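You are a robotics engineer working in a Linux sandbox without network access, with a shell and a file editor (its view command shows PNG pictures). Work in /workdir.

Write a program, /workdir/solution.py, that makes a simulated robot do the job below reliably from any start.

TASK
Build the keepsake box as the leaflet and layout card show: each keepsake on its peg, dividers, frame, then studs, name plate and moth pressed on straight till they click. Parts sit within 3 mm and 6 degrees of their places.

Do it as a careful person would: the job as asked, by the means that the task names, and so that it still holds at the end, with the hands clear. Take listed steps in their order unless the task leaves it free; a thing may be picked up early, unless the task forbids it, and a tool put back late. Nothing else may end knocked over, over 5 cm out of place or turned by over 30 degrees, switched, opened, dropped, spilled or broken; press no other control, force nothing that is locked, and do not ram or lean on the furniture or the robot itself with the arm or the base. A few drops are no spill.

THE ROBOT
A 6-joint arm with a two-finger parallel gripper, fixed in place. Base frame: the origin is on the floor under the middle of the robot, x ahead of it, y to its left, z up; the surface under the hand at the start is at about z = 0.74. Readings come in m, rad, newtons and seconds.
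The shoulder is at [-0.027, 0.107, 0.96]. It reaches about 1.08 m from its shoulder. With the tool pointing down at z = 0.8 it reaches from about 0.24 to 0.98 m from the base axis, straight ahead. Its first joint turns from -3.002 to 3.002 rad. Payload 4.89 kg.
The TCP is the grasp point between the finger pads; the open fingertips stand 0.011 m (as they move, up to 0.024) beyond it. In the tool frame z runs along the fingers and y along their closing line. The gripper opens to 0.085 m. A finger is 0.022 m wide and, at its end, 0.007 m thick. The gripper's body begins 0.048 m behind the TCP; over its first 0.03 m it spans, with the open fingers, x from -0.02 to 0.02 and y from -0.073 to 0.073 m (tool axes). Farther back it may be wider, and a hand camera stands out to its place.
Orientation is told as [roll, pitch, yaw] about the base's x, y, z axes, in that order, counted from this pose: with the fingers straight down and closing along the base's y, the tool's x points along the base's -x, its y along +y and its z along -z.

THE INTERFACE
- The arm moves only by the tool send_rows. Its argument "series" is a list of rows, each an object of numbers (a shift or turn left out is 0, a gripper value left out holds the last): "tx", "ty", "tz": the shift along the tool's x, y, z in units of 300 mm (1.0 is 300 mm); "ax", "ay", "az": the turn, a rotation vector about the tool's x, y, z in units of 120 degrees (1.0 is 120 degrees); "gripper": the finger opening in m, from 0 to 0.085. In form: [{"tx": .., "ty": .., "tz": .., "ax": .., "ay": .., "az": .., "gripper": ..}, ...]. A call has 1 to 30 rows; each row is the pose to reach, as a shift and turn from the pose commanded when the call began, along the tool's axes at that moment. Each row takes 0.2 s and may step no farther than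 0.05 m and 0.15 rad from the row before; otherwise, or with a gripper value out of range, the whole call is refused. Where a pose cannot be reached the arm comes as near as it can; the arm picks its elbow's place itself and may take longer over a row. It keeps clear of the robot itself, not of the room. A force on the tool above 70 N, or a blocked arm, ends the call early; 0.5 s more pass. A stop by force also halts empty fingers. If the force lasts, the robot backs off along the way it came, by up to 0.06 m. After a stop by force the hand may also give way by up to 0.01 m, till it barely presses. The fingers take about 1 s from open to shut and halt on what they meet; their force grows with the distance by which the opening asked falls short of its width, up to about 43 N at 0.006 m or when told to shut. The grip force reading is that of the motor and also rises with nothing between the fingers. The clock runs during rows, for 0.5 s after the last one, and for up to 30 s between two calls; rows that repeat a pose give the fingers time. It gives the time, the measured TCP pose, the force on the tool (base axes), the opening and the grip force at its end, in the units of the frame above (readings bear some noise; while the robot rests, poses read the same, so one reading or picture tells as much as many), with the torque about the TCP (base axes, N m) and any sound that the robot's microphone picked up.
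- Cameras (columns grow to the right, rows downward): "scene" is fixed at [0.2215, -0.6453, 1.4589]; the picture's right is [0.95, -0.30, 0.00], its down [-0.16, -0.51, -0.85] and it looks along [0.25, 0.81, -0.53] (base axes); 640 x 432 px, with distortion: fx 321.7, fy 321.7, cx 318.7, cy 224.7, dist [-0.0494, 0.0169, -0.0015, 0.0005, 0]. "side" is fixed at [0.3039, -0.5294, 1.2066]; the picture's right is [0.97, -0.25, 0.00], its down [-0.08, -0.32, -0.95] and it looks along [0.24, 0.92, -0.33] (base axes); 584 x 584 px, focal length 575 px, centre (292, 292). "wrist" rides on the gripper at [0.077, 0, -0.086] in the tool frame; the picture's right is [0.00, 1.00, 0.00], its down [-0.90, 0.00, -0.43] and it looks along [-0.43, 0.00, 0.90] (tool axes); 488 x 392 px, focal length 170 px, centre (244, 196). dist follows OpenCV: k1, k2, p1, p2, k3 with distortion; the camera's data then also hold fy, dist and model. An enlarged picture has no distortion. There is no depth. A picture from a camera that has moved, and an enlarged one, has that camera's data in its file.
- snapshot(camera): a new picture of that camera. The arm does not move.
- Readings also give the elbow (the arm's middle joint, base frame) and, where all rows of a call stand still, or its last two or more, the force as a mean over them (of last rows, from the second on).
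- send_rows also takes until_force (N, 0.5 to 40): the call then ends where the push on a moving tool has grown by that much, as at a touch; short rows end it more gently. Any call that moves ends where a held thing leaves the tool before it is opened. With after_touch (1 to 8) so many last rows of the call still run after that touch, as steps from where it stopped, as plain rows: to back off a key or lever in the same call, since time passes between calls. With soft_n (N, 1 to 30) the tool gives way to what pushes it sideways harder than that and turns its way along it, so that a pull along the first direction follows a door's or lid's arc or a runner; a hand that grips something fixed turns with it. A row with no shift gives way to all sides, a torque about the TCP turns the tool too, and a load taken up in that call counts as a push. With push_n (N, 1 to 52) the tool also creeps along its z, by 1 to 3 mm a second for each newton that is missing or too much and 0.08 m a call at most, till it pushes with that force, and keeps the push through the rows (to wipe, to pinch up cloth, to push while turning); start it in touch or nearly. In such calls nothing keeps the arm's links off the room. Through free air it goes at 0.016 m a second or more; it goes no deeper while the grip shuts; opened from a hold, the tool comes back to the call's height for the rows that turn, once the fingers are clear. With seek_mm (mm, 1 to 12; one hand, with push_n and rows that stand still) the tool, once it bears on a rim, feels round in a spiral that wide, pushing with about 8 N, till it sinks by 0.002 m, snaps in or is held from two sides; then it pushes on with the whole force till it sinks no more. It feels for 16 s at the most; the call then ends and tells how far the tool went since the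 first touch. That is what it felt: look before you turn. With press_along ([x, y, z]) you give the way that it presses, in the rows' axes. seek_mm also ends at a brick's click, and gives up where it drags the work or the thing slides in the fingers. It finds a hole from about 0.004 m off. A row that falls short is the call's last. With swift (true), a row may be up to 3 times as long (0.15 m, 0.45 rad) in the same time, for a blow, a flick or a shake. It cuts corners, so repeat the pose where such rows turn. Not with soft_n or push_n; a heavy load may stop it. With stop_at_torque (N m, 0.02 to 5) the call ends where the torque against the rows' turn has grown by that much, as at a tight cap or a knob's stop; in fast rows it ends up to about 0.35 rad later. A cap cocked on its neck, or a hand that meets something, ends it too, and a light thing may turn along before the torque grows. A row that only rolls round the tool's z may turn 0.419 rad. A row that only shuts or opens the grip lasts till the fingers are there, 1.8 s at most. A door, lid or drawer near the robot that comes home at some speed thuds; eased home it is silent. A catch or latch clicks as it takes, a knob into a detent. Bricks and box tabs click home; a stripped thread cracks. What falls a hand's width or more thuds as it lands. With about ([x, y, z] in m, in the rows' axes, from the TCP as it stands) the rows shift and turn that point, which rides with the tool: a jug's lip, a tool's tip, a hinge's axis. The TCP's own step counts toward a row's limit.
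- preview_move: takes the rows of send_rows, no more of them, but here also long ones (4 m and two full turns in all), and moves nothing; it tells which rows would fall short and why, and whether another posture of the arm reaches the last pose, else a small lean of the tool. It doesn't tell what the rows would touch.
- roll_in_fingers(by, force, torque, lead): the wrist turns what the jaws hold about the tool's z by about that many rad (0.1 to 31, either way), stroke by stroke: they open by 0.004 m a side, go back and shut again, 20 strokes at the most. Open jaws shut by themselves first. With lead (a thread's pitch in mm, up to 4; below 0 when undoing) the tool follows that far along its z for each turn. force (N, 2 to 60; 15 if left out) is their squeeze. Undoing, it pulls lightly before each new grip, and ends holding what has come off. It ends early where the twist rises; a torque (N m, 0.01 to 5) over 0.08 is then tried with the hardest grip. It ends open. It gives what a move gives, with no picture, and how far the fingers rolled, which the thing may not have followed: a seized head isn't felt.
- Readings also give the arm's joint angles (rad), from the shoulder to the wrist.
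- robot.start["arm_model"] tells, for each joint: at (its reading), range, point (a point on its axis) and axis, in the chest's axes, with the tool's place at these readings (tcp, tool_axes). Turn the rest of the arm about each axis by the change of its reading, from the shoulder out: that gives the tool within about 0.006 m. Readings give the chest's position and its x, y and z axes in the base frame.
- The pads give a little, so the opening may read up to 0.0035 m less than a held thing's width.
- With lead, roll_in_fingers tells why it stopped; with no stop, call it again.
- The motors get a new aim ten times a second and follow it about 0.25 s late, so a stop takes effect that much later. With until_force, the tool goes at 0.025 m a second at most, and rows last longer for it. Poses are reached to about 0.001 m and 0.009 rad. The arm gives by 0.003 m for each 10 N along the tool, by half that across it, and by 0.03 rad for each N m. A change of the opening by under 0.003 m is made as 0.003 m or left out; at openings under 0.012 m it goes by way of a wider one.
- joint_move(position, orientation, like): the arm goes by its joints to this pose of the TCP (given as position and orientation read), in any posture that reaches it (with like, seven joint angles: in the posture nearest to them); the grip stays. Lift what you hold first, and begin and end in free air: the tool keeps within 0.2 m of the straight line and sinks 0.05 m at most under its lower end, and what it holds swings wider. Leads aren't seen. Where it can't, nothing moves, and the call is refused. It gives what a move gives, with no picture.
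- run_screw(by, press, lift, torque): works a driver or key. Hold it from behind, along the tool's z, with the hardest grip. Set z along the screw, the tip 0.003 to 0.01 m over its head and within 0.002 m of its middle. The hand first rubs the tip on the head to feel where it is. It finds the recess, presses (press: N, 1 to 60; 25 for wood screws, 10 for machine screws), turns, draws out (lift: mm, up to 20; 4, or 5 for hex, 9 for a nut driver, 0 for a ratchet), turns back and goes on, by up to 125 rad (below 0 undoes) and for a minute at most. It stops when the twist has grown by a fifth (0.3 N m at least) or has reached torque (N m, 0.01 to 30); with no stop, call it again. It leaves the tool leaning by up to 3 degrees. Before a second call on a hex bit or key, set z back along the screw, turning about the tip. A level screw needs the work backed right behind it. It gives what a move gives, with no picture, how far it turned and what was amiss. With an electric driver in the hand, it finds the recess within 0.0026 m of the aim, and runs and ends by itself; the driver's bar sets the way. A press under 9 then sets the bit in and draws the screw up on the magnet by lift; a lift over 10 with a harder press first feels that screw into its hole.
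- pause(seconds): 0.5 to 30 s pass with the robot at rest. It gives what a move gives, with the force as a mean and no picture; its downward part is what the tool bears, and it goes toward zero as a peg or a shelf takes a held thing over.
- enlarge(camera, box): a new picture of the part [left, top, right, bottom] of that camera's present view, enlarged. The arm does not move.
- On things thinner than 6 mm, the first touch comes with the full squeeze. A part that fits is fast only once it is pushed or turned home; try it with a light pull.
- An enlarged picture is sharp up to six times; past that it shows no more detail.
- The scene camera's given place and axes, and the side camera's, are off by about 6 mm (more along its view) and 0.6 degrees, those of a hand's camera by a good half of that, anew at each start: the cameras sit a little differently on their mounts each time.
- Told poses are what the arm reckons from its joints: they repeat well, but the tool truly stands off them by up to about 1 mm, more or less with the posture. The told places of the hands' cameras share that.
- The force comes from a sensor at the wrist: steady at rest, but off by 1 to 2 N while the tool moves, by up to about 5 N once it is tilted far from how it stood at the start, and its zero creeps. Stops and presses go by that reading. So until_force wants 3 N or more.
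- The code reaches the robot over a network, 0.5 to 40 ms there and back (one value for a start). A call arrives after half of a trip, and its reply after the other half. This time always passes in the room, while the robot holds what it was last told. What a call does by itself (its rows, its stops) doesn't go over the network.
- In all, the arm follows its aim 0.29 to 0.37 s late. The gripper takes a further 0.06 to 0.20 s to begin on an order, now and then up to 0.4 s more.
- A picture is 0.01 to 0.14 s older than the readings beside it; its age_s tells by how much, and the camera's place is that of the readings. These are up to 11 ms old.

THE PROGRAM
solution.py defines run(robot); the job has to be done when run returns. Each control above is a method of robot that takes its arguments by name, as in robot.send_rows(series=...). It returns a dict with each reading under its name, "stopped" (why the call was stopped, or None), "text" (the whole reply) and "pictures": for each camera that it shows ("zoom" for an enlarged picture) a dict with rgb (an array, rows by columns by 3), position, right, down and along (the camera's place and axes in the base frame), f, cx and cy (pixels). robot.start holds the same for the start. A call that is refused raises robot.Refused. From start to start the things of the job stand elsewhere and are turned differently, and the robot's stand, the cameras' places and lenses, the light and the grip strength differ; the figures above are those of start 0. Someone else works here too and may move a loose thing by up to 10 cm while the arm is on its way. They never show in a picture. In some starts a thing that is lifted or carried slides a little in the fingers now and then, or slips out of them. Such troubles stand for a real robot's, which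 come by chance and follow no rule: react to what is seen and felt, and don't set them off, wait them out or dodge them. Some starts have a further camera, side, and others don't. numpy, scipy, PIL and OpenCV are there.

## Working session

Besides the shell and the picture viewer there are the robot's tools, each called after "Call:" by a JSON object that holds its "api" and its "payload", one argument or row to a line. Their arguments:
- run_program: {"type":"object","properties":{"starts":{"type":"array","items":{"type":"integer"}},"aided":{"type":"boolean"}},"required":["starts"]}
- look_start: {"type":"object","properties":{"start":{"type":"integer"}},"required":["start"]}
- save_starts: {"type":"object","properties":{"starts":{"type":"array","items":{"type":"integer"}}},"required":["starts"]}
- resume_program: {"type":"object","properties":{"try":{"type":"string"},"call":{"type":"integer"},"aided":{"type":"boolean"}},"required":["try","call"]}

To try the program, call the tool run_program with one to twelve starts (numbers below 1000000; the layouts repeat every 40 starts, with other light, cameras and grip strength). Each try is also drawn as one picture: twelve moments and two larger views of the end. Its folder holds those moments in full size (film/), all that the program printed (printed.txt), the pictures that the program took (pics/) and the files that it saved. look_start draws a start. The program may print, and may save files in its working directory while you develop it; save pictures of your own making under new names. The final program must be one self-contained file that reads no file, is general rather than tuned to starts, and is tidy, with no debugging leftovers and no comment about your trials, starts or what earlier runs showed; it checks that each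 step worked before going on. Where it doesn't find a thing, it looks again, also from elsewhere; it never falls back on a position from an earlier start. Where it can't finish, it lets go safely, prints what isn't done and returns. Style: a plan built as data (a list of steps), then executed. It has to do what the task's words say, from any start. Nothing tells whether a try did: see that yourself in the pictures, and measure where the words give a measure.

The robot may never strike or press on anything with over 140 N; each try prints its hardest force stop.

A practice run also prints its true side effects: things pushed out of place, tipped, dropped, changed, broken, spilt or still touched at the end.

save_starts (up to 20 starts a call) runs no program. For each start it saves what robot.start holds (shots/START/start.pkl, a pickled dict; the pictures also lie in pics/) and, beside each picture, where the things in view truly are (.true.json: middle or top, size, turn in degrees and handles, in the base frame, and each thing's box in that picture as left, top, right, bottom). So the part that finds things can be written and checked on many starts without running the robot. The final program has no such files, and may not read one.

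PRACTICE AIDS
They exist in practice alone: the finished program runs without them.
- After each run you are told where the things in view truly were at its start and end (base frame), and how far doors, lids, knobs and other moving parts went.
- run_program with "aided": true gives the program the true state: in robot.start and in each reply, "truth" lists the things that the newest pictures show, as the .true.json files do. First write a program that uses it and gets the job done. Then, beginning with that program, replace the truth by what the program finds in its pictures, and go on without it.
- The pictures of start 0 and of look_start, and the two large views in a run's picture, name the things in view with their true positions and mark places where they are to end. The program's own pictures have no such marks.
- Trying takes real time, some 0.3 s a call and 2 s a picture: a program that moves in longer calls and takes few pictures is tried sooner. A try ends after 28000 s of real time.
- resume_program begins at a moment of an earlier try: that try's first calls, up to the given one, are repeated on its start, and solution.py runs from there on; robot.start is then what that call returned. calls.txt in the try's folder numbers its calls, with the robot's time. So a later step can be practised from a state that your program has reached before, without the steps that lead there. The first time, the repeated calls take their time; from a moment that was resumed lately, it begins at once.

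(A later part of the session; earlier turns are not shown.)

View /workdir/pics/m.png

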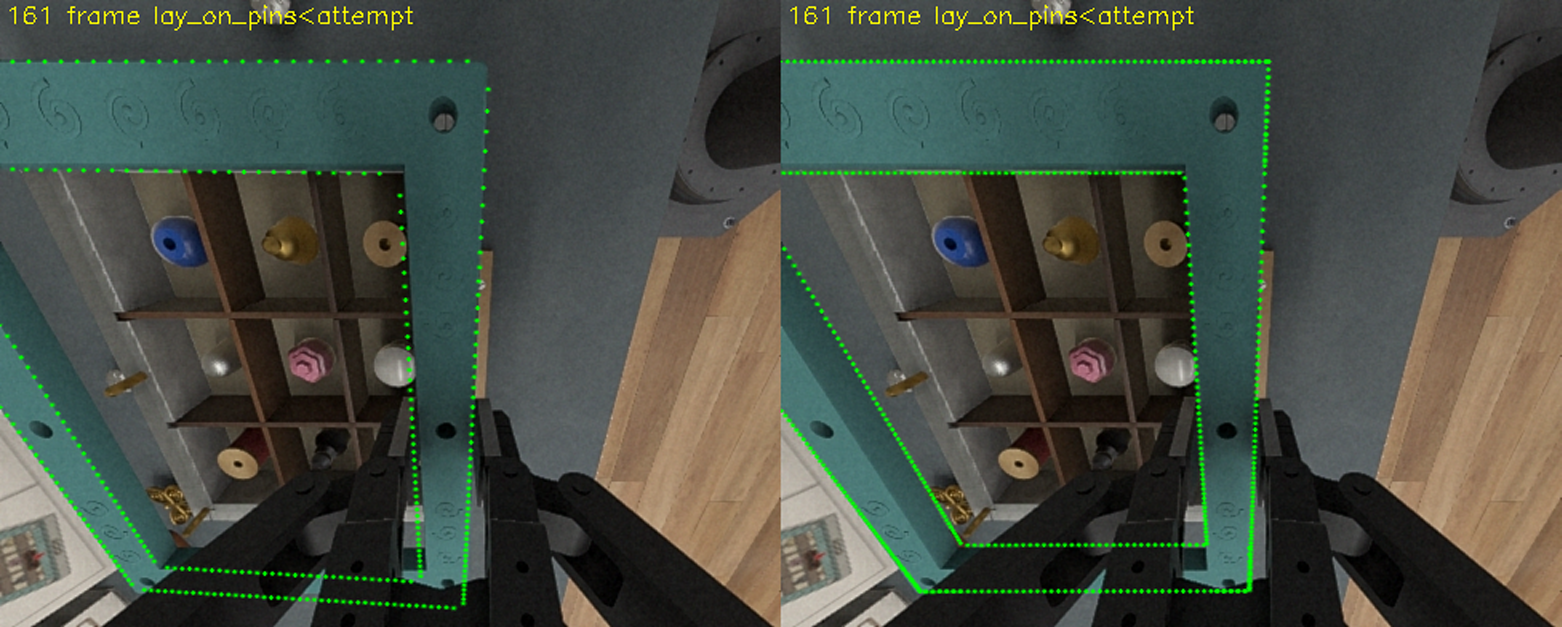

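```bash
cd /workdir && cat dev/build.sh && wc -l dev/p[0-9]_*.py && cat dev/p8_build.py
```

```text
#!/bin/bash
# build.sh [extra files]: concatenates the parts (and extras) into solution.py
cd /workdir/dev; cat p[0-9]_*.py "$@" > ../solution.py; python3 -m py_compile ../solution.py
   442 dev/p1_core.py
   248 dev/p2_box.py
   132 dev/p3_table.py
   235 dev/p4_kinds.py
   131 dev/p5_bench.py
   228 dev/p6_look.py
   307 dev/p6_search.py
   314 dev/p7_handle.py
   258 dev/p8_build.py
  2295 total
# ---------------------------------------------------------------- building

TRIES = 14


class Builder(Handler):
    """Carries out the steps of the plan."""

    clicks_before = 0

    def do(self, step):
        """Tries the step till it has worked."""
        self.record_box()
        self.astray, self.missed, self.clicks_before, trouble = None, [], self.hand.clicks, None
        for _ in range(TRIES):
            try:
                if trouble:
                    self.free_hand()
                    trouble = None
                part = self.attempt(step)
                if part:
                    return self.bench.built.append(part)
            except Trouble as new:
                trouble = new
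                print("%s: %s" % (step.kind.name, trouble))
        raise Stuck(str(trouble or "it could not be set upright"))

    def attempt(self, step):
        """One try at the step. Gives the part once it is fitted; None if it could only be moved."""
        seat = self.bench.seat = self.bench.box @ step.seat
        seats = step.kind.poses_like(seat)
        part = self.find(step.kind)
        self.astray = part.middle
        if part.sits_at(seat):
            self.bench.loose.remove(part)
            part.pose = flat((*part.pose.p[:2], seat.p[2]), part.pose.yaw)
        else:
            grip, seat = self.choose_grip(part, self.grips_for(part), seats)
            if grip is None:
                if self.shove(part):
                    return None
                grip, seat = self.choose_grip(part, self.grips_for(part), seats, by_feel=True)
            if grip is None:
                raise Trouble("there is no room to grip it")
            self.pick(part, grip)
            if grip.topples and abs(self.hand.gap - grip.width) < 1.5:
                self.topple()
                seat = self.regrip(seats)
            if seat is None:
                self.missed.append(self.taken_at)
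                return self.set_aside()
            part = step.place(self, seat)
        if step.press:
            self.press_home(part)
        return part

    def free_hand(self):
        """After a trouble: lifts the hand clear and puts down what it still holds."""
        hand, bench = self.hand, self.bench
        if self.held and not hand.holding:
            self.astray, self.held = self.carried().middle, None
        bench.loose = [part for part in bench.loose
                       if self.astray is None or apart(part.middle, self.astray) > 5 or self.held]
        hand.ease()
        hand.move(within_reach(hand.aim.at_height(max(hand.aim.p[2] + 20, bench.z + 120))), step=15)
        if self.held:
            put_down = self.set_aside if self.held.kind in SMALL_KINDS or self.grip.down is not None else self.put_back
            put_down()

    def give_up(self):
        """Lets go of whatever is held as safely as it can, and takes the hand away."""
        hand = self.hand
        if self.held:
            with suppress(Exception):
                self.free_hand()
        if self.held:
            with suppress(Trouble):
                hand.feel(hand.aim.at_height(self.bench.z), 4)
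                self.let_go()
        with suppress(Trouble):
            hand.move(within_reach(hand.aim.at_height(max(hand.aim.p[2], TABLE + 250))))

    def check_hold(self):
        """Measures how far the held part has slid down in the fingers."""
        part = self.carried()
        view = self.eye.close(np.r_[part.corners(6), part.corners(6) - 12 * Z])
        seeds = [part.pose + -slid * Z for slid in range(0, 17, 2)]
        pose, share = best_fit([view], part.kind.shape, seeds, FREE[[2]], (1.0, 0.7))
        slid = part.pose.p[2] - pose.p[2] if share > 0.2 else 0.0
        if abs(slid) > 1.5:
            self.held.pose = self.hand.pose.inv() @ pose
        if slid > 6:
            raise Trouble("it slid in the fingers")

    def aim_at_tip(self, seat, shape, height):
        """Brings the held part over a peg or pin, as the camera sees that. Gives the seat as measured."""
        tool = (seat + (height + 24) * Z) @ self.held.pose.inv()
        travel = self.travel_round if self.held.kind in CAPS else self.travel
        travel(tool + tool.R @ (4 - self.held.corners()[:, 0].max(), 0, 0))
        self.check_hold()
        tip = seat + height * Z
        view = self.eye.near(tip.p, 14)
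        view.cover(self.carried().corners())
        found, share = best_fit([view], shape, around(tip, 1.5), SLIDE, (1.5, 0.8, 0.5))
        if share > 0.4 and apart(found.p, tip.p) < 3.5:
            seat += found.p - tip.p
        self.hand.settle((seat + (height + 10) * Z) @ self.held.pose.inv())
        return seat

    def lower(self, seat, force):
        """Lowers the held part toward the seat till it bears on something. Gives its height over the seat."""
        self.hand.feel((seat + -4 * Z) @ self.held.pose.inv(), force)
        return self.carried().pose.p[2] - seat.p[2]

    def thread_on(self, seat, shape, height):
        """Puts the hole of the held part on a peg or pin, feeling for it if need be. Gives the seat as measured."""
        seat = self.aim_at_tip(seat, shape, height)
        if self.lower(seat, 5) > height - 3:
            self.hand.seek()
            pose = self.carried().pose
            if pose.p[2] - seat.p[2] > height - 3:
                raise Trouble("it does not go on")
            self.held.pose = self.hand.pose.inv() @ Pose((*seat.p[:2], pose.p[2]), pose.R)
        return seat

    def confirm(self, kind, seat, proud=0.0):
        """Looks whether a part of this kind sits at the seat, or up to `proud` over it, and gives it."""
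        for height in sorted({0.0, proud}):
            pose, share = self.measure(Part(kind, seat + height * Z))
            part = Part(kind, pose.at_height(seat.p[2]))
            if share >= 0.3 and part.sits_at(seat):
                return part
        raise Trouble("it is not seen in its place")

    def set_on_peg(self, seat):
        """Puts the held keepsake down over its peg."""
        kind = self.held.kind
        seat = self.thread_on(seat, PEG, PEG_TOP - FLOOR)
        if self.carried().pose.p[2] - seat.p[2] > 1.5:
            self.lower(seat, 12)
        self.let_go()
        return self.confirm(kind, seat)

    def rest_on_rim(self, seat):
        """Levels the held divider on the rim beside its grooves, and measures it and the box
        there. Gives the seat as measured."""
        hand, bench, held = self.hand, self.bench, self.held
        rest = seat @ Pose((0, 9, RIM - FLOOR))
        self.travel((rest + 18 * Z) @ held.pose.inv())
        if self.lower(rest + -3 * Z, 8) < -2:
            raise Trouble("it does not span the box")
        pose = self.carried().pose
        part = Part(held.kind, flat((*pose.p[:2], rest.p[2]), pose.yaw))
        view = self.eye.close(bench.box @ BOX_CORNERS)
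        view.cover(part.corners(1.5))
        box, share = fit([view], BOX_RIM, bench.box, STAY_LEVEL, (3, 1.5, 1.0))
        if share > 0.5:
            box = box.at_height(bench.z)
            seat, bench.box = box @ bench.box.inv() @ seat, box
        along = part.pose.R[:, 0] * np.sign(part.pose.R[:, 0] @ hand.pose.R[:, 0])
        end = part.pose.p + held.kind.blocks[0].half[0] * along
        view = self.eye.close(end + np.array(list(product((-9, 9), (-9, 9), (0, 31)))))
        outline = Body(held.kind.shape.pieces, pitch=0.3)
        pose, share = fit([view], outline, part.pose, SLIDE, (3, 1.5, 0.7))
        held.pose = hand.pose.inv() @ (pose if share > 0.5 else part.pose)
        return seat

    def slide_into_grooves(self, seat):
        """Lowers the held divider into its grooves; it is in once it has gone down to the floor."""
        hand, held = self.hand, self.held
        for along, across in ((0, 0), (0, 0), (0.7, 0), (-0.7, 0), (0, 0.6), (0, -0.6)):
            seat = self.rest_on_rim(seat)
            target = seat @ Pose((along, across, 0))
            hand.move(hand.aim + 5 * Z)
            hand.settle((target + (RIM - FLOOR + 4) * Z) @ held.pose.inv())
            if self.lower(target, 8) < 2:
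                self.let_go()
                return Part(held.kind, seat)
            hand.move((target + (RIM + 22) * Z) @ held.pose.inv(), step=10)
        raise Trouble("it does not go into its grooves")

    def lay_on_pins(self, seat):
        """Measures the frame in the fingers and lowers it over the six pins."""
        hand, held = self.hand, self.held
        for _ in range(3):
            self.travel((seat + (PIN_TOP - RIM + 14) * Z) @ held.pose.inv())
            part = self.carried()
            pose, share = fit([self.eye.close(part.corners(10))], FRAME.shape, part.pose, FREE, (6, 3, 1.5, 0.8))
            if share > 0.4:
                held.pose = hand.pose.inv() @ pose
            hand.settle((seat + (PIN_TOP - RIM + 6) * Z) @ held.pose.inv())
            if self.lower(seat, 10) < 5:
                self.let_go()
                return self.confirm(FRAME, seat)
        raise Trouble("it does not go down over the pins")

    def set_on_pin(self, seat):
        """Leaves the held stud, name plate or moth sitting on its pin."""
        kind = self.held.kind
        seat = self.thread_on(seat, PIN, PIN_TOP - FRAME_TOP)
        self.let_go()
        return self.confirm(kind, seat, proud=4.0)

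    def press_home(self, part):
        """Presses a cap that sits on its pin straight down with the shut fingertips, till it clicks."""
        hand = self.hand
        top = Pose(part.pose.p + (part.kind.height + tip_length(0)) * Z, tool_axes(hand.aim.yaw + np.pi))
        for _ in range(3):
            if hand.clicks == self.clicks_before:
                self.travel(top + 30 * Z)
                hand.grip(0)
                hand.move(top + 12 * Z)
                hand.feel(top + -3 * Z, 4)
                while hand.clicks == self.clicks_before and hand.force[2] < 52 and hand.aim.p[2] > top.p[2] - 36:
                    hand.move(hand.aim + -4 * Z)
                hand.move(top + 25 * Z, step=10)
        if hand.clicks == self.clicks_before:
            raise Trouble("it does not click")


@dataclass
class Step:
    """Take a part of this kind and place it at this seat, which is given in the box's axes."""
    kind: Kind
    seat: Pose
    place: callable
    press: bool = False


CARD = {51: (REEL, THIMBLE, BEAD), 0: (PAWN, FLOWER, BELL), -51: (ACORN, PULL, BOBBIN)}
PLAN = [
    *(Step(kind, flat((x, y, FLOOR)), Builder.set_on_peg)
      for y, row in CARD.items() for x, kind in zip((-64, 0, 64), row)),
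    *(Step(LONG, flat((0, y, FLOOR)), Builder.slide_into_grooves) for y in (25.5, -25.5)),
    *(Step(SHORT, flat((x, 0, FLOOR), np.pi / 2), Builder.slide_into_grooves) for x in (-32, 32)),
    Step(FRAME, flat((0, 0, RIM)), Builder.lay_on_pins),
    *(Step(STUD, flat((x, y, FRAME_TOP)), Builder.set_on_pin, press=True) for y in (80, -80) for x in (-100, 100)),
    Step(PLATE, flat((0, -80, FRAME_TOP)), Builder.set_on_pin, press=True),
    Step(MOTH, flat((0, 80, FRAME_TOP)), Builder.set_on_pin, press=True),
]


def run(robot):
    builder, left = Builder(robot), list(PLAN)
    try:
        builder.get_bearings()
        builder.survey()
        while left:
            builder.do(left[0])
            left.pop(0)
        builder.record_box()
        print("The keepsake box is built.")
    except Exception as reason:
        builder.give_up()
        names = ", ".join(step.kind.name for step in left)
        print("Stopped, as %s. Not done: %s." % (reason, names or "taking the hand away"))
```

```bash
cd /workdir && cat /tmp/fr.py
```

```text
exec(open('/workdir/dev/v.py').read().split("if __name__")[0])
body=Body([b.corners() for b in FRAME.blocks],key=(-1,1,0.3),pitch=3)
C=[]
for f in sorted(glob.glob('/workdir/runs/04[17]_*')):
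    F=[q for q in fits(f) if q['who'].startswith('lay_on_pins')]
    if not F: continue
    F=[F[0]]+([F[3]] if '047_start60' in f else [])
    for q,v in zip(F,load(f,[q['v'] for q in F])): C.append((f[-12:],v,Pose(q['sp'],q['sR'])))
ims=[]
for n,v,seed in C:
    s=n
    for shape,reach in ((FRAME.shape,(6,3,1.5,0.8)),(body,(6,3,1.5,0.8))):
        p,sh=fit([v],shape,seed,FREE,reach); T=v.tool.R.T
        grip=seed.inv()@v.tool.p*(1,1,0)+6*Z
        s+=' | %.2f at grip %s rot %s'%(sh,np.round(T@(p@grip-seed@grip),1),np.round(T@rotvec(p.R@seed.R.T)/DEG,1))
        if '60' in n[-2:] and '047' in n and len(ims)<2: ims.append(draw(bgr(v),v,shape,p))
    print(s)
show(ims,2,1.6)
```

```bash
cd /workdir && python3 /tmp/fr.py 2>&1 | tail -20; grep -n "FREE\|STAY_LEVEL\|SLIDE" dev/p2_box.py; sed -n 1,140p dev/p2_box.py
```

```text
041_start160 | 0.64 at grip [ 1.  -0.1  1.6] rot [-0.6 -0.7  0.2] | 0.54 at grip [ 0.6 -0.2  2.4] rot [-0.9  0.5  0.3]
041_start165 | 0.64 at grip [ 1.  -0.7  0.5] rot [ 0.8 -0.9  0. ] | 0.49 at grip [ 5.1 -0.9 -0.9] rot [-1.1 -6.9  0.8]
041_start167 | 0.60 at grip [0.9 0.2 0.7] rot [-0.1 -0.5 -0.3] | 0.56 at grip [0.5 0.1 1.2] rot [-0.4  0.3 -0.2]
041_start168 | 0.64 at grip [1.1 0.2 0.9] rot [-0. -1.  0.] | 0.52 at grip [0.6 0.1 1.7] rot [-0.4  0.3  0.1]
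041_start172 | 0.61 at grip [1.  0.1 1.5] rot [ 0.8 -0.3 -0.2] | 0.50 at grip [3.2 0.1 1.5] rot [-0.4 -4.1  0.2]
041_start173 | 0.59 at grip [ 1.3 -0.3  1.3] rot [-0.3 -0.9 -0.1] | 0.38 at grip [1.9 0.2 4.8] rot [-1.5  0.3 -0.5]
041_start177 | 0.54 at grip [ 1.2 -0.3  1.8] rot [-0.8 -0.5  0.2] | 0.46 at grip [ 0.8 -0.3  1.2] rot [-0.5 -0.   0.1]
/047_start20 | 0.53 at grip [-0.  -0.3 -1.4] rot [-0.9  0.4  0.2] | 0.46 at grip [0.6 0.3 1.4] rot [ 0.2  0.8 -0.1]
/047_start25 | 0.55 at grip [1.6 0.4 2.4] rot [ 0.4 -0.7 -0.4] | 0.48 at grip [4.7 0.5 1.2] rot [-1.  -5.8  0.1]
/047_start28 | 0.54 at grip [0.8 0.1 0.6] rot [-0.3 -0.6 -0.1] | 0.43 at grip [ 0.7 -0.1  1.1] rot [-0.5 -0.  -0. ]
/047_start29 | 0.62 at grip [ 1.5 -0.3  3.8] rot [-1.5  0.2  0.1] | 0.39 at grip [1.9 0.1 4.5] rot [-1.6  0.1 -0.5]
/047_start60 | 0.60 at grip [-1.9 -1.  -5.8] rot [-2.6  0.5  0.6] | 0.39 at grip [0.1 0.4 0.8] rot [ 0.1  0.7 -0.2]
/047_start60 | 0.65 at grip [-1.6 -0.9 -4.5] rot [-2.4  0.4  0.7] | 0.54 at grip [0.4 0.5 0.8] rot [-0.2 -0.3 -0. ]
/047_start88 | 0.55 at grip [-0.2 -0.3  2.5] rot [-0.9 -0.4 -0.1] | 0.53 at grip [-0.6 -0.3  2. ] rot [-0.5  0.2 -0.1]
151:FREE = np.eye(6)
152:SLIDE, SLIDE_AND_TURN, STAY_LEVEL = FREE[:2], FREE[[0, 1, 5]], FREE[[0, 1, 2, 5]]
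225:            box, share = best_fit([eye.close(box @ BOX_CORNERS)], BOX_RIM, around(box, 6), STAY_LEVEL, (7, 4, 2))
233:    seen_at = [best_fit([view], BOX_RIM, around(box, 8), STAY_LEVEL, (7, 4, 2))[0] for view in views]
240:            trial = nudged(box, x[6:10] @ STAY_LEVEL)
244:        eye.error, box = nudged(error, x[:6]), nudged(box, x[6:10] @ STAY_LEVEL)
# ---------------------------------------------------------------- fitting shapes to pictures

class Wire:
    """Straight edges of a thing, each as (from, to, outward direction)."""

    def __init__(self, lines, key=None, pitch=4.0):
        self.key = key
        rows = []
        for a, b, out in lines:
            a, b = np.array(a, float), np.array(b, float)
            count = max(3, int(np.linalg.norm(b - a) / pitch))
            rows += [(a + (b - a) * t, unit(b - a), out) for t in (np.arange(count) + 0.5) / count]
        self.points, self.tangents, self.outward = np.array(rows, float).transpose(1, 0, 2)

    def outline(self, view, pose):
        """Points on its edges, and their outward normals in the picture."""
        uv = view.project(pose @ self.points)
        along = unit(view.project(pose @ (self.points + 0.1 * self.tangents)) - uv)
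        normals = along[:, ::-1] * (1, -1)
        outward = view.project(pose @ (self.points + 0.1 * self.outward)) - uv
        return self.points, normals * np.sign((normals * outward).sum(1, keepdims=True))


class Body:
    """A thing made of convex pieces, each given by its corners."""

    def __init__(self, pieces, key=None, pitch=1.0, above=-1.0):
        self.pieces, self.key, self.pitch, self.above = [np.array(p, float) for p in pieces], key, pitch, above

    @cached_property
    def points(self):
        return np.vstack(self.pieces)

    @cached_property
    def skin(self):
        """Points about a mm apart all over its surface."""
        points = []
        for a, b, c in np.vstack([piece[ConvexHull(piece).simplices] for piece in self.pieces]):
            n = int(np.linalg.norm([b - a, c - b, a - c], axis=1).max()) + 1
            points += [a + (i * (b - a) + j * (c - a)) / n for i in range(n + 1) for j in range(n + 1 - i)]
        return np.array(points)[np.unique(np.round(np.array(points) / 1.2), axis=0, return_index=True)[1]]

    def hulls(self, view, pose):
        for piece in self.pieces:
            uv = np.clip(view.project(pose @ piece), -3e3, 3e3).astype(np.float32)
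            ring = cv2.convexHull(uv, returnPoints=False)[:, 0]
            yield piece[ring], uv[ring]

    def mask(self, view, pose):
        mask = np.zeros(view.open.shape, np.uint8)
        for _, uv in self.hulls(view, pose):
            cv2.fillConvexPoly(mask, np.round(uv * 8).astype(np.int32), 1, shift=3)
        return mask

    def outline(self, view, pose):
        """Points on its silhouette, and their outward normals in the picture."""
        points, normals = [], []
        for corners, uv in self.hulls(view, pose):
            sides = np.roll(uv, -1, 0) - uv
            run = np.r_[0, np.cumsum(np.linalg.norm(sides, axis=1))]
            at = np.arange(0, run[-1], self.pitch * view.scale(pose.p))
            i = np.searchsorted(run, at, "right") - 1
            t = ((at - run[i]) / (run[i + 1] - run[i]))[:, None]
            points.append(corners[i] * (1 - t) + np.roll(corners, -1, 0)[i] * t)
            normals.append(unit(sides[i])[:, ::-1] * (1, -1))
        points, normals = np.vstack(points), np.vstack(normals)
        outer = view.sample(view.project(pose @ points) + 1.6 * normals, self.mask(view, pose)) == 0
        outer &= points[:, 2] > self.above
        return points[outer], normals[outer]


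def rectangle(hx, hy, z, sign=1, trim=0.0):
    """A level rectangle's sides; with sign -1 the thing lies outside it."""
    return ([((trim - hx, s * hy, z), (hx - trim, s * hy, z), sign * s * Y) for s in (-1, 1)] +
            [((s * hx, trim - hy, z), (s * hx, hy - trim, z), sign * s * X) for s in (-1, 1)])


def prism(plan, zs):
    return [(x, y, z) for x, y in plan for z in zs]


def lathe(profile, lobes=0.0, **options):
    """A round body from its (radius, height) pairs; six lobes may stand out by a share of the radius."""
    rings = [[r * (1 + lobes * (z > 0) * np.cos(6 * a)) * level(a) + z * Z for a in np.arange(48) * np.pi / 24]
             for r, z in profile]
    return Body([np.vstack(pair) for pair in zip(rings, rings[1:])], **options)


def nudged(pose, change):
    """The pose shifted by change[:3] and turned about itself by change[3:] in hundredths."""
    return Pose(pose.p + change[:3], turn(change[3:] / 100) @ pose.R)


class Match:
    """The edges that one view shows near a shape's outline."""

    def __init__(self, view, shape, pose, reach):
        points, normals = shape.outline(view, pose)
        self.view, self.scale = view, view.scale(pose.p)
        edges, seen, good = view.edges(view.project(pose @ points), normals,
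                                       max(reach * self.scale, 1.5), shape.key)
        self.points, self.normals, self.edges = points[good], normals[good], edges[good]
        self.seen = seen.sum()

    def misses(self, pose):
        """How far the edges lie outside the outline, in mm."""
        return ((self.edges - self.view.project(pose @ self.points)) * self.normals).sum(1) / self.scale


def solve(misses, count, scale):
    """Gauss-Newton steps from zero in which misses well over the scale count little."""
    x = np.zeros(count)
    base = misses(x)
    slopes = np.array([misses(0.01 * e) - base for e in np.eye(count)]).T / 0.01
    for soft in (4, 2, 1, 1, 1):
        weighted = slopes.T / (1 + (base / (soft * scale)) ** 2)
        x -= np.linalg.solve(weighted @ slopes + 0.02 * np.eye(count), weighted @ base + 0.02 * x)
        base = misses(x)
    return x


def fit(views, shape, pose, freedom, reaches):
    """Lays the shape's outline on the edges in the views. `freedom` holds the changes
    allowed, one a row. Gives the pose and the share of the visible outline that fits."""
    for reach in reaches:
        matches = [Match(view, shape, pose, reach) for view in views]
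        if sum(len(m.points) for m in matches) < 8:
            return pose, 0.0
        change = solve(lambda x: np.concatenate([m.misses(nudged(pose, x @ freedom)) for m in matches]),
                       len(freedom), reach / 5)
        pose = nudged(pose, change @ freedom)
    close = sum((np.abs(m.misses(pose)) < max(0.5, 0.7 / m.scale)).sum() for m in matches)
    return pose, close / sum(m.seen for m in matches)


def best_fit(views, shape, poses, freedom, reaches):
    return max((fit(views, shape, pose, freedom, reaches) for pose in poses), key=lambda found: found[1])


def fine_fit(view, shape, pose, freedom, spread=2):
```

```bash
cd /workdir && grep -n "FRAME" dev/p[1-7]_*.py | head -40; grep -n -i "frame" runs/047_start60/log.txt | head -20; cat runs/047_start60/printed.txt | tail
```

```text
dev/p2_box.py:178:FLOOR, RIM, PEG_TOP, FRAME_TOP, PIN_TOP = 6.0, 37.5, 14.5, 49.5, 57.5
dev/p4_kinds.py:206:FRAME, PLATE, MOTH = frame_kind(), plate_kind(), moth_kind()
dev/p4_kinds.py:208:REVERSIBLE = (REEL, BEAD, BOBBIN, FRAME)
dev/p5_bench.py:82:        if not any(part.kind is FRAME for part in self.built):
dev/p5_bench.py:84:            self.loose = [part for part in self.loose if part.kind is not FRAME] + [Part(FRAME, frame)] * (score > 0.6)
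dev/p6_search.py:119:    like = (warmth < -0.08) & (green > 0.12) if kind is FRAME else (warmth > 0.24) & (green < -0.005)
dev/p6_search.py:129:    if kind is FRAME:
dev/p6_search.py:158:    shape = kind.shape if kind is FRAME else kind.plain_shape
dev/p6_search.py:190:        stands = abs(part.pose.p[2] - bench.z) < 2 and part.pose.tilt < (3 if kind is FRAME else 14) * DEG
dev/p6_search.py:217:        usual = self.search_table if kind in SMALL_KINDS else self.search_frame if kind is FRAME else self.search_rack
19:[55|70] survey 16 blobs 2 boards True ['frame', 'short divider', 'long divider', 'short divider', 'long divider']
347:[429|606] == STEP 13 frame real 555
348:[433|611]    fit v158 search_frame<find FRAME share 0.77 d(tool) [0.5 0.3 0. ] dyaw 0.78 
351:[435|614]    fit v159 measure<pick FRAME share 0.52 d(tool) [-0.21  0.23 -0.  ] dyaw -0.02 
353:[440|620]    fit v160 measure<close_on FRAME share 0.58 d(tool) [ 0.    0.12 -0.  ] dyaw 0.03 
355:[445|628]    fit v161 lay_on_pins<attempt FRAME share 0.60 d(tool) [-1.03 -0.63 -2.19] dyaw -0.54 up 2.5
358:[452|636]    fit v162 lay_on_pins<attempt FRAME share 0.52 d(tool) [0.33 0.09 0.57] dyaw 0.16 up 0.8
361:[459|644]    fit v163 lay_on_pins<attempt FRAME share 0.50 d(tool) [ 0.19 -0.03 -0.37] dyaw -0.03 
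367:[480|679]    fit v164 locate_big<examine_big FRAME share 0.66 d(tool) [ 0.   -0.1  -1.82] dyaw 0.08 
368:[480|679]    fit v164 locate_big<examine_big FRAME share 0.68 d(tool) [-0.09  0.03 -1.35] dyaw -0.09 
369:[480|679]    fit v164 locate_big<examine_big FRAME share 0.67 d(tool) [-0.08  0.19 -1.35] dyaw 0.11 
370:[480|679]    fit v164 locate_big<examine_big FRAME share 0.67 d(tool) [-0.05 -0.01 -1.53] dyaw 0.13 
375:[485|690]    fit v169 measure<pick FRAME share 0.46 d(tool) [-0.2  0.2  0. ] dyaw 0.05 
377:[490|696]    fit v170 measure<close_on FRAME share 0.50 d(tool) [-0.35  0.04 -0.  ] dyaw 0.13 
379:[495|704]    fit v171 lay_on_pins<attempt FRAME share 0.65 d(tool) [-0.62 -0.54 -1.15] dyaw -0.68 up 2.2
382:[502|713]    fit v172 lay_on_pins<attempt FRAME share 0.53 d(tool) [0.65 0.26 0.83] dyaw -0.05 up 0.6
385:[509|722]    fit v173 measure<confirm FRAME share 0.54 d(tool) [ 0.5   1.02 -0.05] dyaw 0.49 
frame: it does not go down over the pins
stud: it is no longer where it was seen
stud: it slid in the fingers
The keepsake box is built.
```

```bash
cd /workdir && sed -n 347,386p runs/047_start60/log.txt; grep -n "def frame_kind" -A22 dev/p4_kinds.py; python3 dev/v.py 2 1.6 047:60:161,162
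```

```text
[429|606] == STEP 13 frame real 555
[433|611]    fit v158 search_frame<find FRAME share 0.77 d(tool) [0.5 0.3 0. ] dyaw 0.78 
[433|611]   found [-297.  -28.    6.] tilt 0 pit 0 yaw 172
[433|611]   grip cost 0.0 [ 0. 80. 25.] w 22.0 lean 0 rock 0 play 14 seat True 
[435|614]    fit v159 measure<pick FRAME share 0.52 d(tool) [-0.21  0.23 -0.  ] dyaw -0.02 
[439|620]    rows 8 {'until_force': 5} z 764.0 gap 36.5 F [ 0.8 -0.4  0.3]  
[440|620]    fit v160 measure<close_on FRAME share 0.58 d(tool) [ 0.    0.12 -0.  ] dyaw 0.03 
[442|623]   held gap 22.0 [  0. -80.  25.] nominal [  0. -80.  25.]
[445|628]    fit v161 lay_on_pins<attempt FRAME share 0.60 d(tool) [-1.03 -0.63 -2.19] dyaw -0.54 up 2.5
[449|633]    rows 6 {'until_force': 10} z 821.0 gap 22.0 F [ 0.3 -0.3  0.3] row 3: the force on the tool cha 
[449|633]   lower -> 25.3
[452|636]    fit v162 lay_on_pins<attempt FRAME share 0.52 d(tool) [0.33 0.09 0.57] dyaw 0.16 up 0.8
[456|641]    rows 6 {'until_force': 10} z 821.2 gap 22.0 F [ 0.5 -0.3  0.8] row 3: the force on the tool cha 
[456|641]   lower -> 23.6
[459|644]    fit v163 lay_on_pins<attempt FRAME share 0.50 d(tool) [ 0.19 -0.03 -0.37] dyaw -0.03 
[463|650]    rows 7 {'until_force': 10} z 801.9 gap 22.0 F [0.8 0.3 0.2] row 7: the force on the tool cha 
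[463|650]   lower -> 5.4
[463|650]    free_hand
[464|652]    put_back
[469|662]    rows 6 {'until_force': 10} z 763.8 gap 22.0 F [ 1.  -0.9  2.4]  
[480|679]    fit v164 locate_big<examine_big FRAME share 0.66 d(tool) [ 0.   -0.1  -1.82] dyaw 0.08 
[480|679]    fit v164 locate_big<examine_big FRAME share 0.68 d(tool) [-0.09  0.03 -1.35] dyaw -0.09 
[480|679]    fit v164 locate_big<examine_big FRAME share 0.67 d(tool) [-0.08  0.19 -1.35] dyaw 0.11 
[480|679]    fit v164 locate_big<examine_big FRAME share 0.67 d(tool) [-0.05 -0.01 -1.53] dyaw 0.13 
[480|679]    locate_big v164-167 [-297.  -26.    5.] tilt 0 pit 0 yaw -9 score 0.68 cpu 2
[480|679]    look_round
[483|687]   found [-297.  -26.    6.] tilt 0 pit 0 yaw -9
[483|687]   grip cost 0.0 [ -0. -80.  25.] w 22.0 lean 0 rock 0 play 14 seat True 
[485|690]    fit v169 measure<pick FRAME share 0.46 d(tool) [-0.2  0.2  0. ] dyaw 0.05 
[489|696]    rows 8 {'until_force': 5} z 764.7 gap 36.5 F [ 1.1 -0.6 -0.3]  
[490|696]    fit v170 measure<close_on FRAME share 0.50 d(tool) [-0.35  0.04 -0.  ] dyaw 0.13 
[492|699]   held gap 22.0 [  0. -80.  25.] nominal [  0. -80.  25.]
[495|704]    fit v171 lay_on_pins<attempt FRAME share 0.65 d(tool) [-0.62 -0.54 -1.15] dyaw -0.68 up 2.2
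[499|710]    rows 7 {'until_force': 10} z 802.7 gap 22.0 F [0.8 0.  0. ] row 7: the force on the tool cha 
[499|710]   lower -> 5.0
[502|713]    fit v172 lay_on_pins<attempt FRAME share 0.53 d(tool) [0.65 0.26 0.83] dyaw -0.05 up 0.6
[506|720]    rows 7 {'until_force': 10} z 802.5 gap 22.0 F [0.9 0.5 0.8] row 7: the force on the tool cha 
[506|720]   lower -> 4.7
[509|722]    fit v173 measure<confirm FRAME share 0.54 d(tool) [ 0.5   1.02 -0.05] dyaw 0.49 
[509|722]    -> [ 0.51 -1.01 37.5 ]
152:def frame_kind():
153-    rails = ([block((-111, 111), (s * 69, s * 91), (0, 12)) for s in (-1, 1)] +
154-             [block((s * 89, s * 111), (-91, 91), (0, 12)) for s in (-1, 1)])
155-    grips = []
156-    for side, flip, shift, lean in product(range(4), (0, np.pi), (0, -30, 30), (0, -20, 20)):
157-        point = flat((0, 0, 0), side * np.pi / 2) @ (shift, 100 if side % 2 else 80, 1.5 + 11 * abs(np.sin(lean * DEG)))
158-        grips.append(pinch(point, side * np.pi / 2 + flip, lean * DEG, 22, play=14, exact=lean == 0,
159-                           cost=3 * (side % 2) + abs(shift) / 8 + abs(lean) / 8))
160-    top = rectangle(111, 91, 12, trim=3) + rectangle(89, 69, 12, sign=-1, trim=3)
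161-    return Kind("frame", Wire(top, key=(-1, 1, 0.3)), rails, grips, 2)
162-
163-
164-def plate_kind():
165-    plan = [(np.array((27.2, 4.8)) + 4.5 * level(a)[:2]) * (sx, sy)
166-            for sx, sy, a in product((-1, 1), (-1, 1), np.linspace(0, np.pi / 2, 5))]
167-    grips = [*low_pinches(1.5, (0, np.pi), 18.7, (0, -12, 12, -24, 24)),
168-             *low_pinches(1.5, (-np.pi / 2, np.pi / 2), 63, cost=2, exact=False)]
169-    return Kind("name plate", Body([prism(plan, (0, 10))], key=(1, 0, -1)), [block((-32, 32), (-9.5, 9.5), (0, 11))],
170-                grips, 1, [(0.17, 0.59, -0.03, 37)])
171-
172-
173-def moth_kind():
174-    fore = [(0.8, -1.7), (2.5, 5.5), (5.9, 9.6), (11, 12.8), (17.2, 14.5), (20.1, 11.7), (20.1, 6.7), (17.5, 1.9),
```

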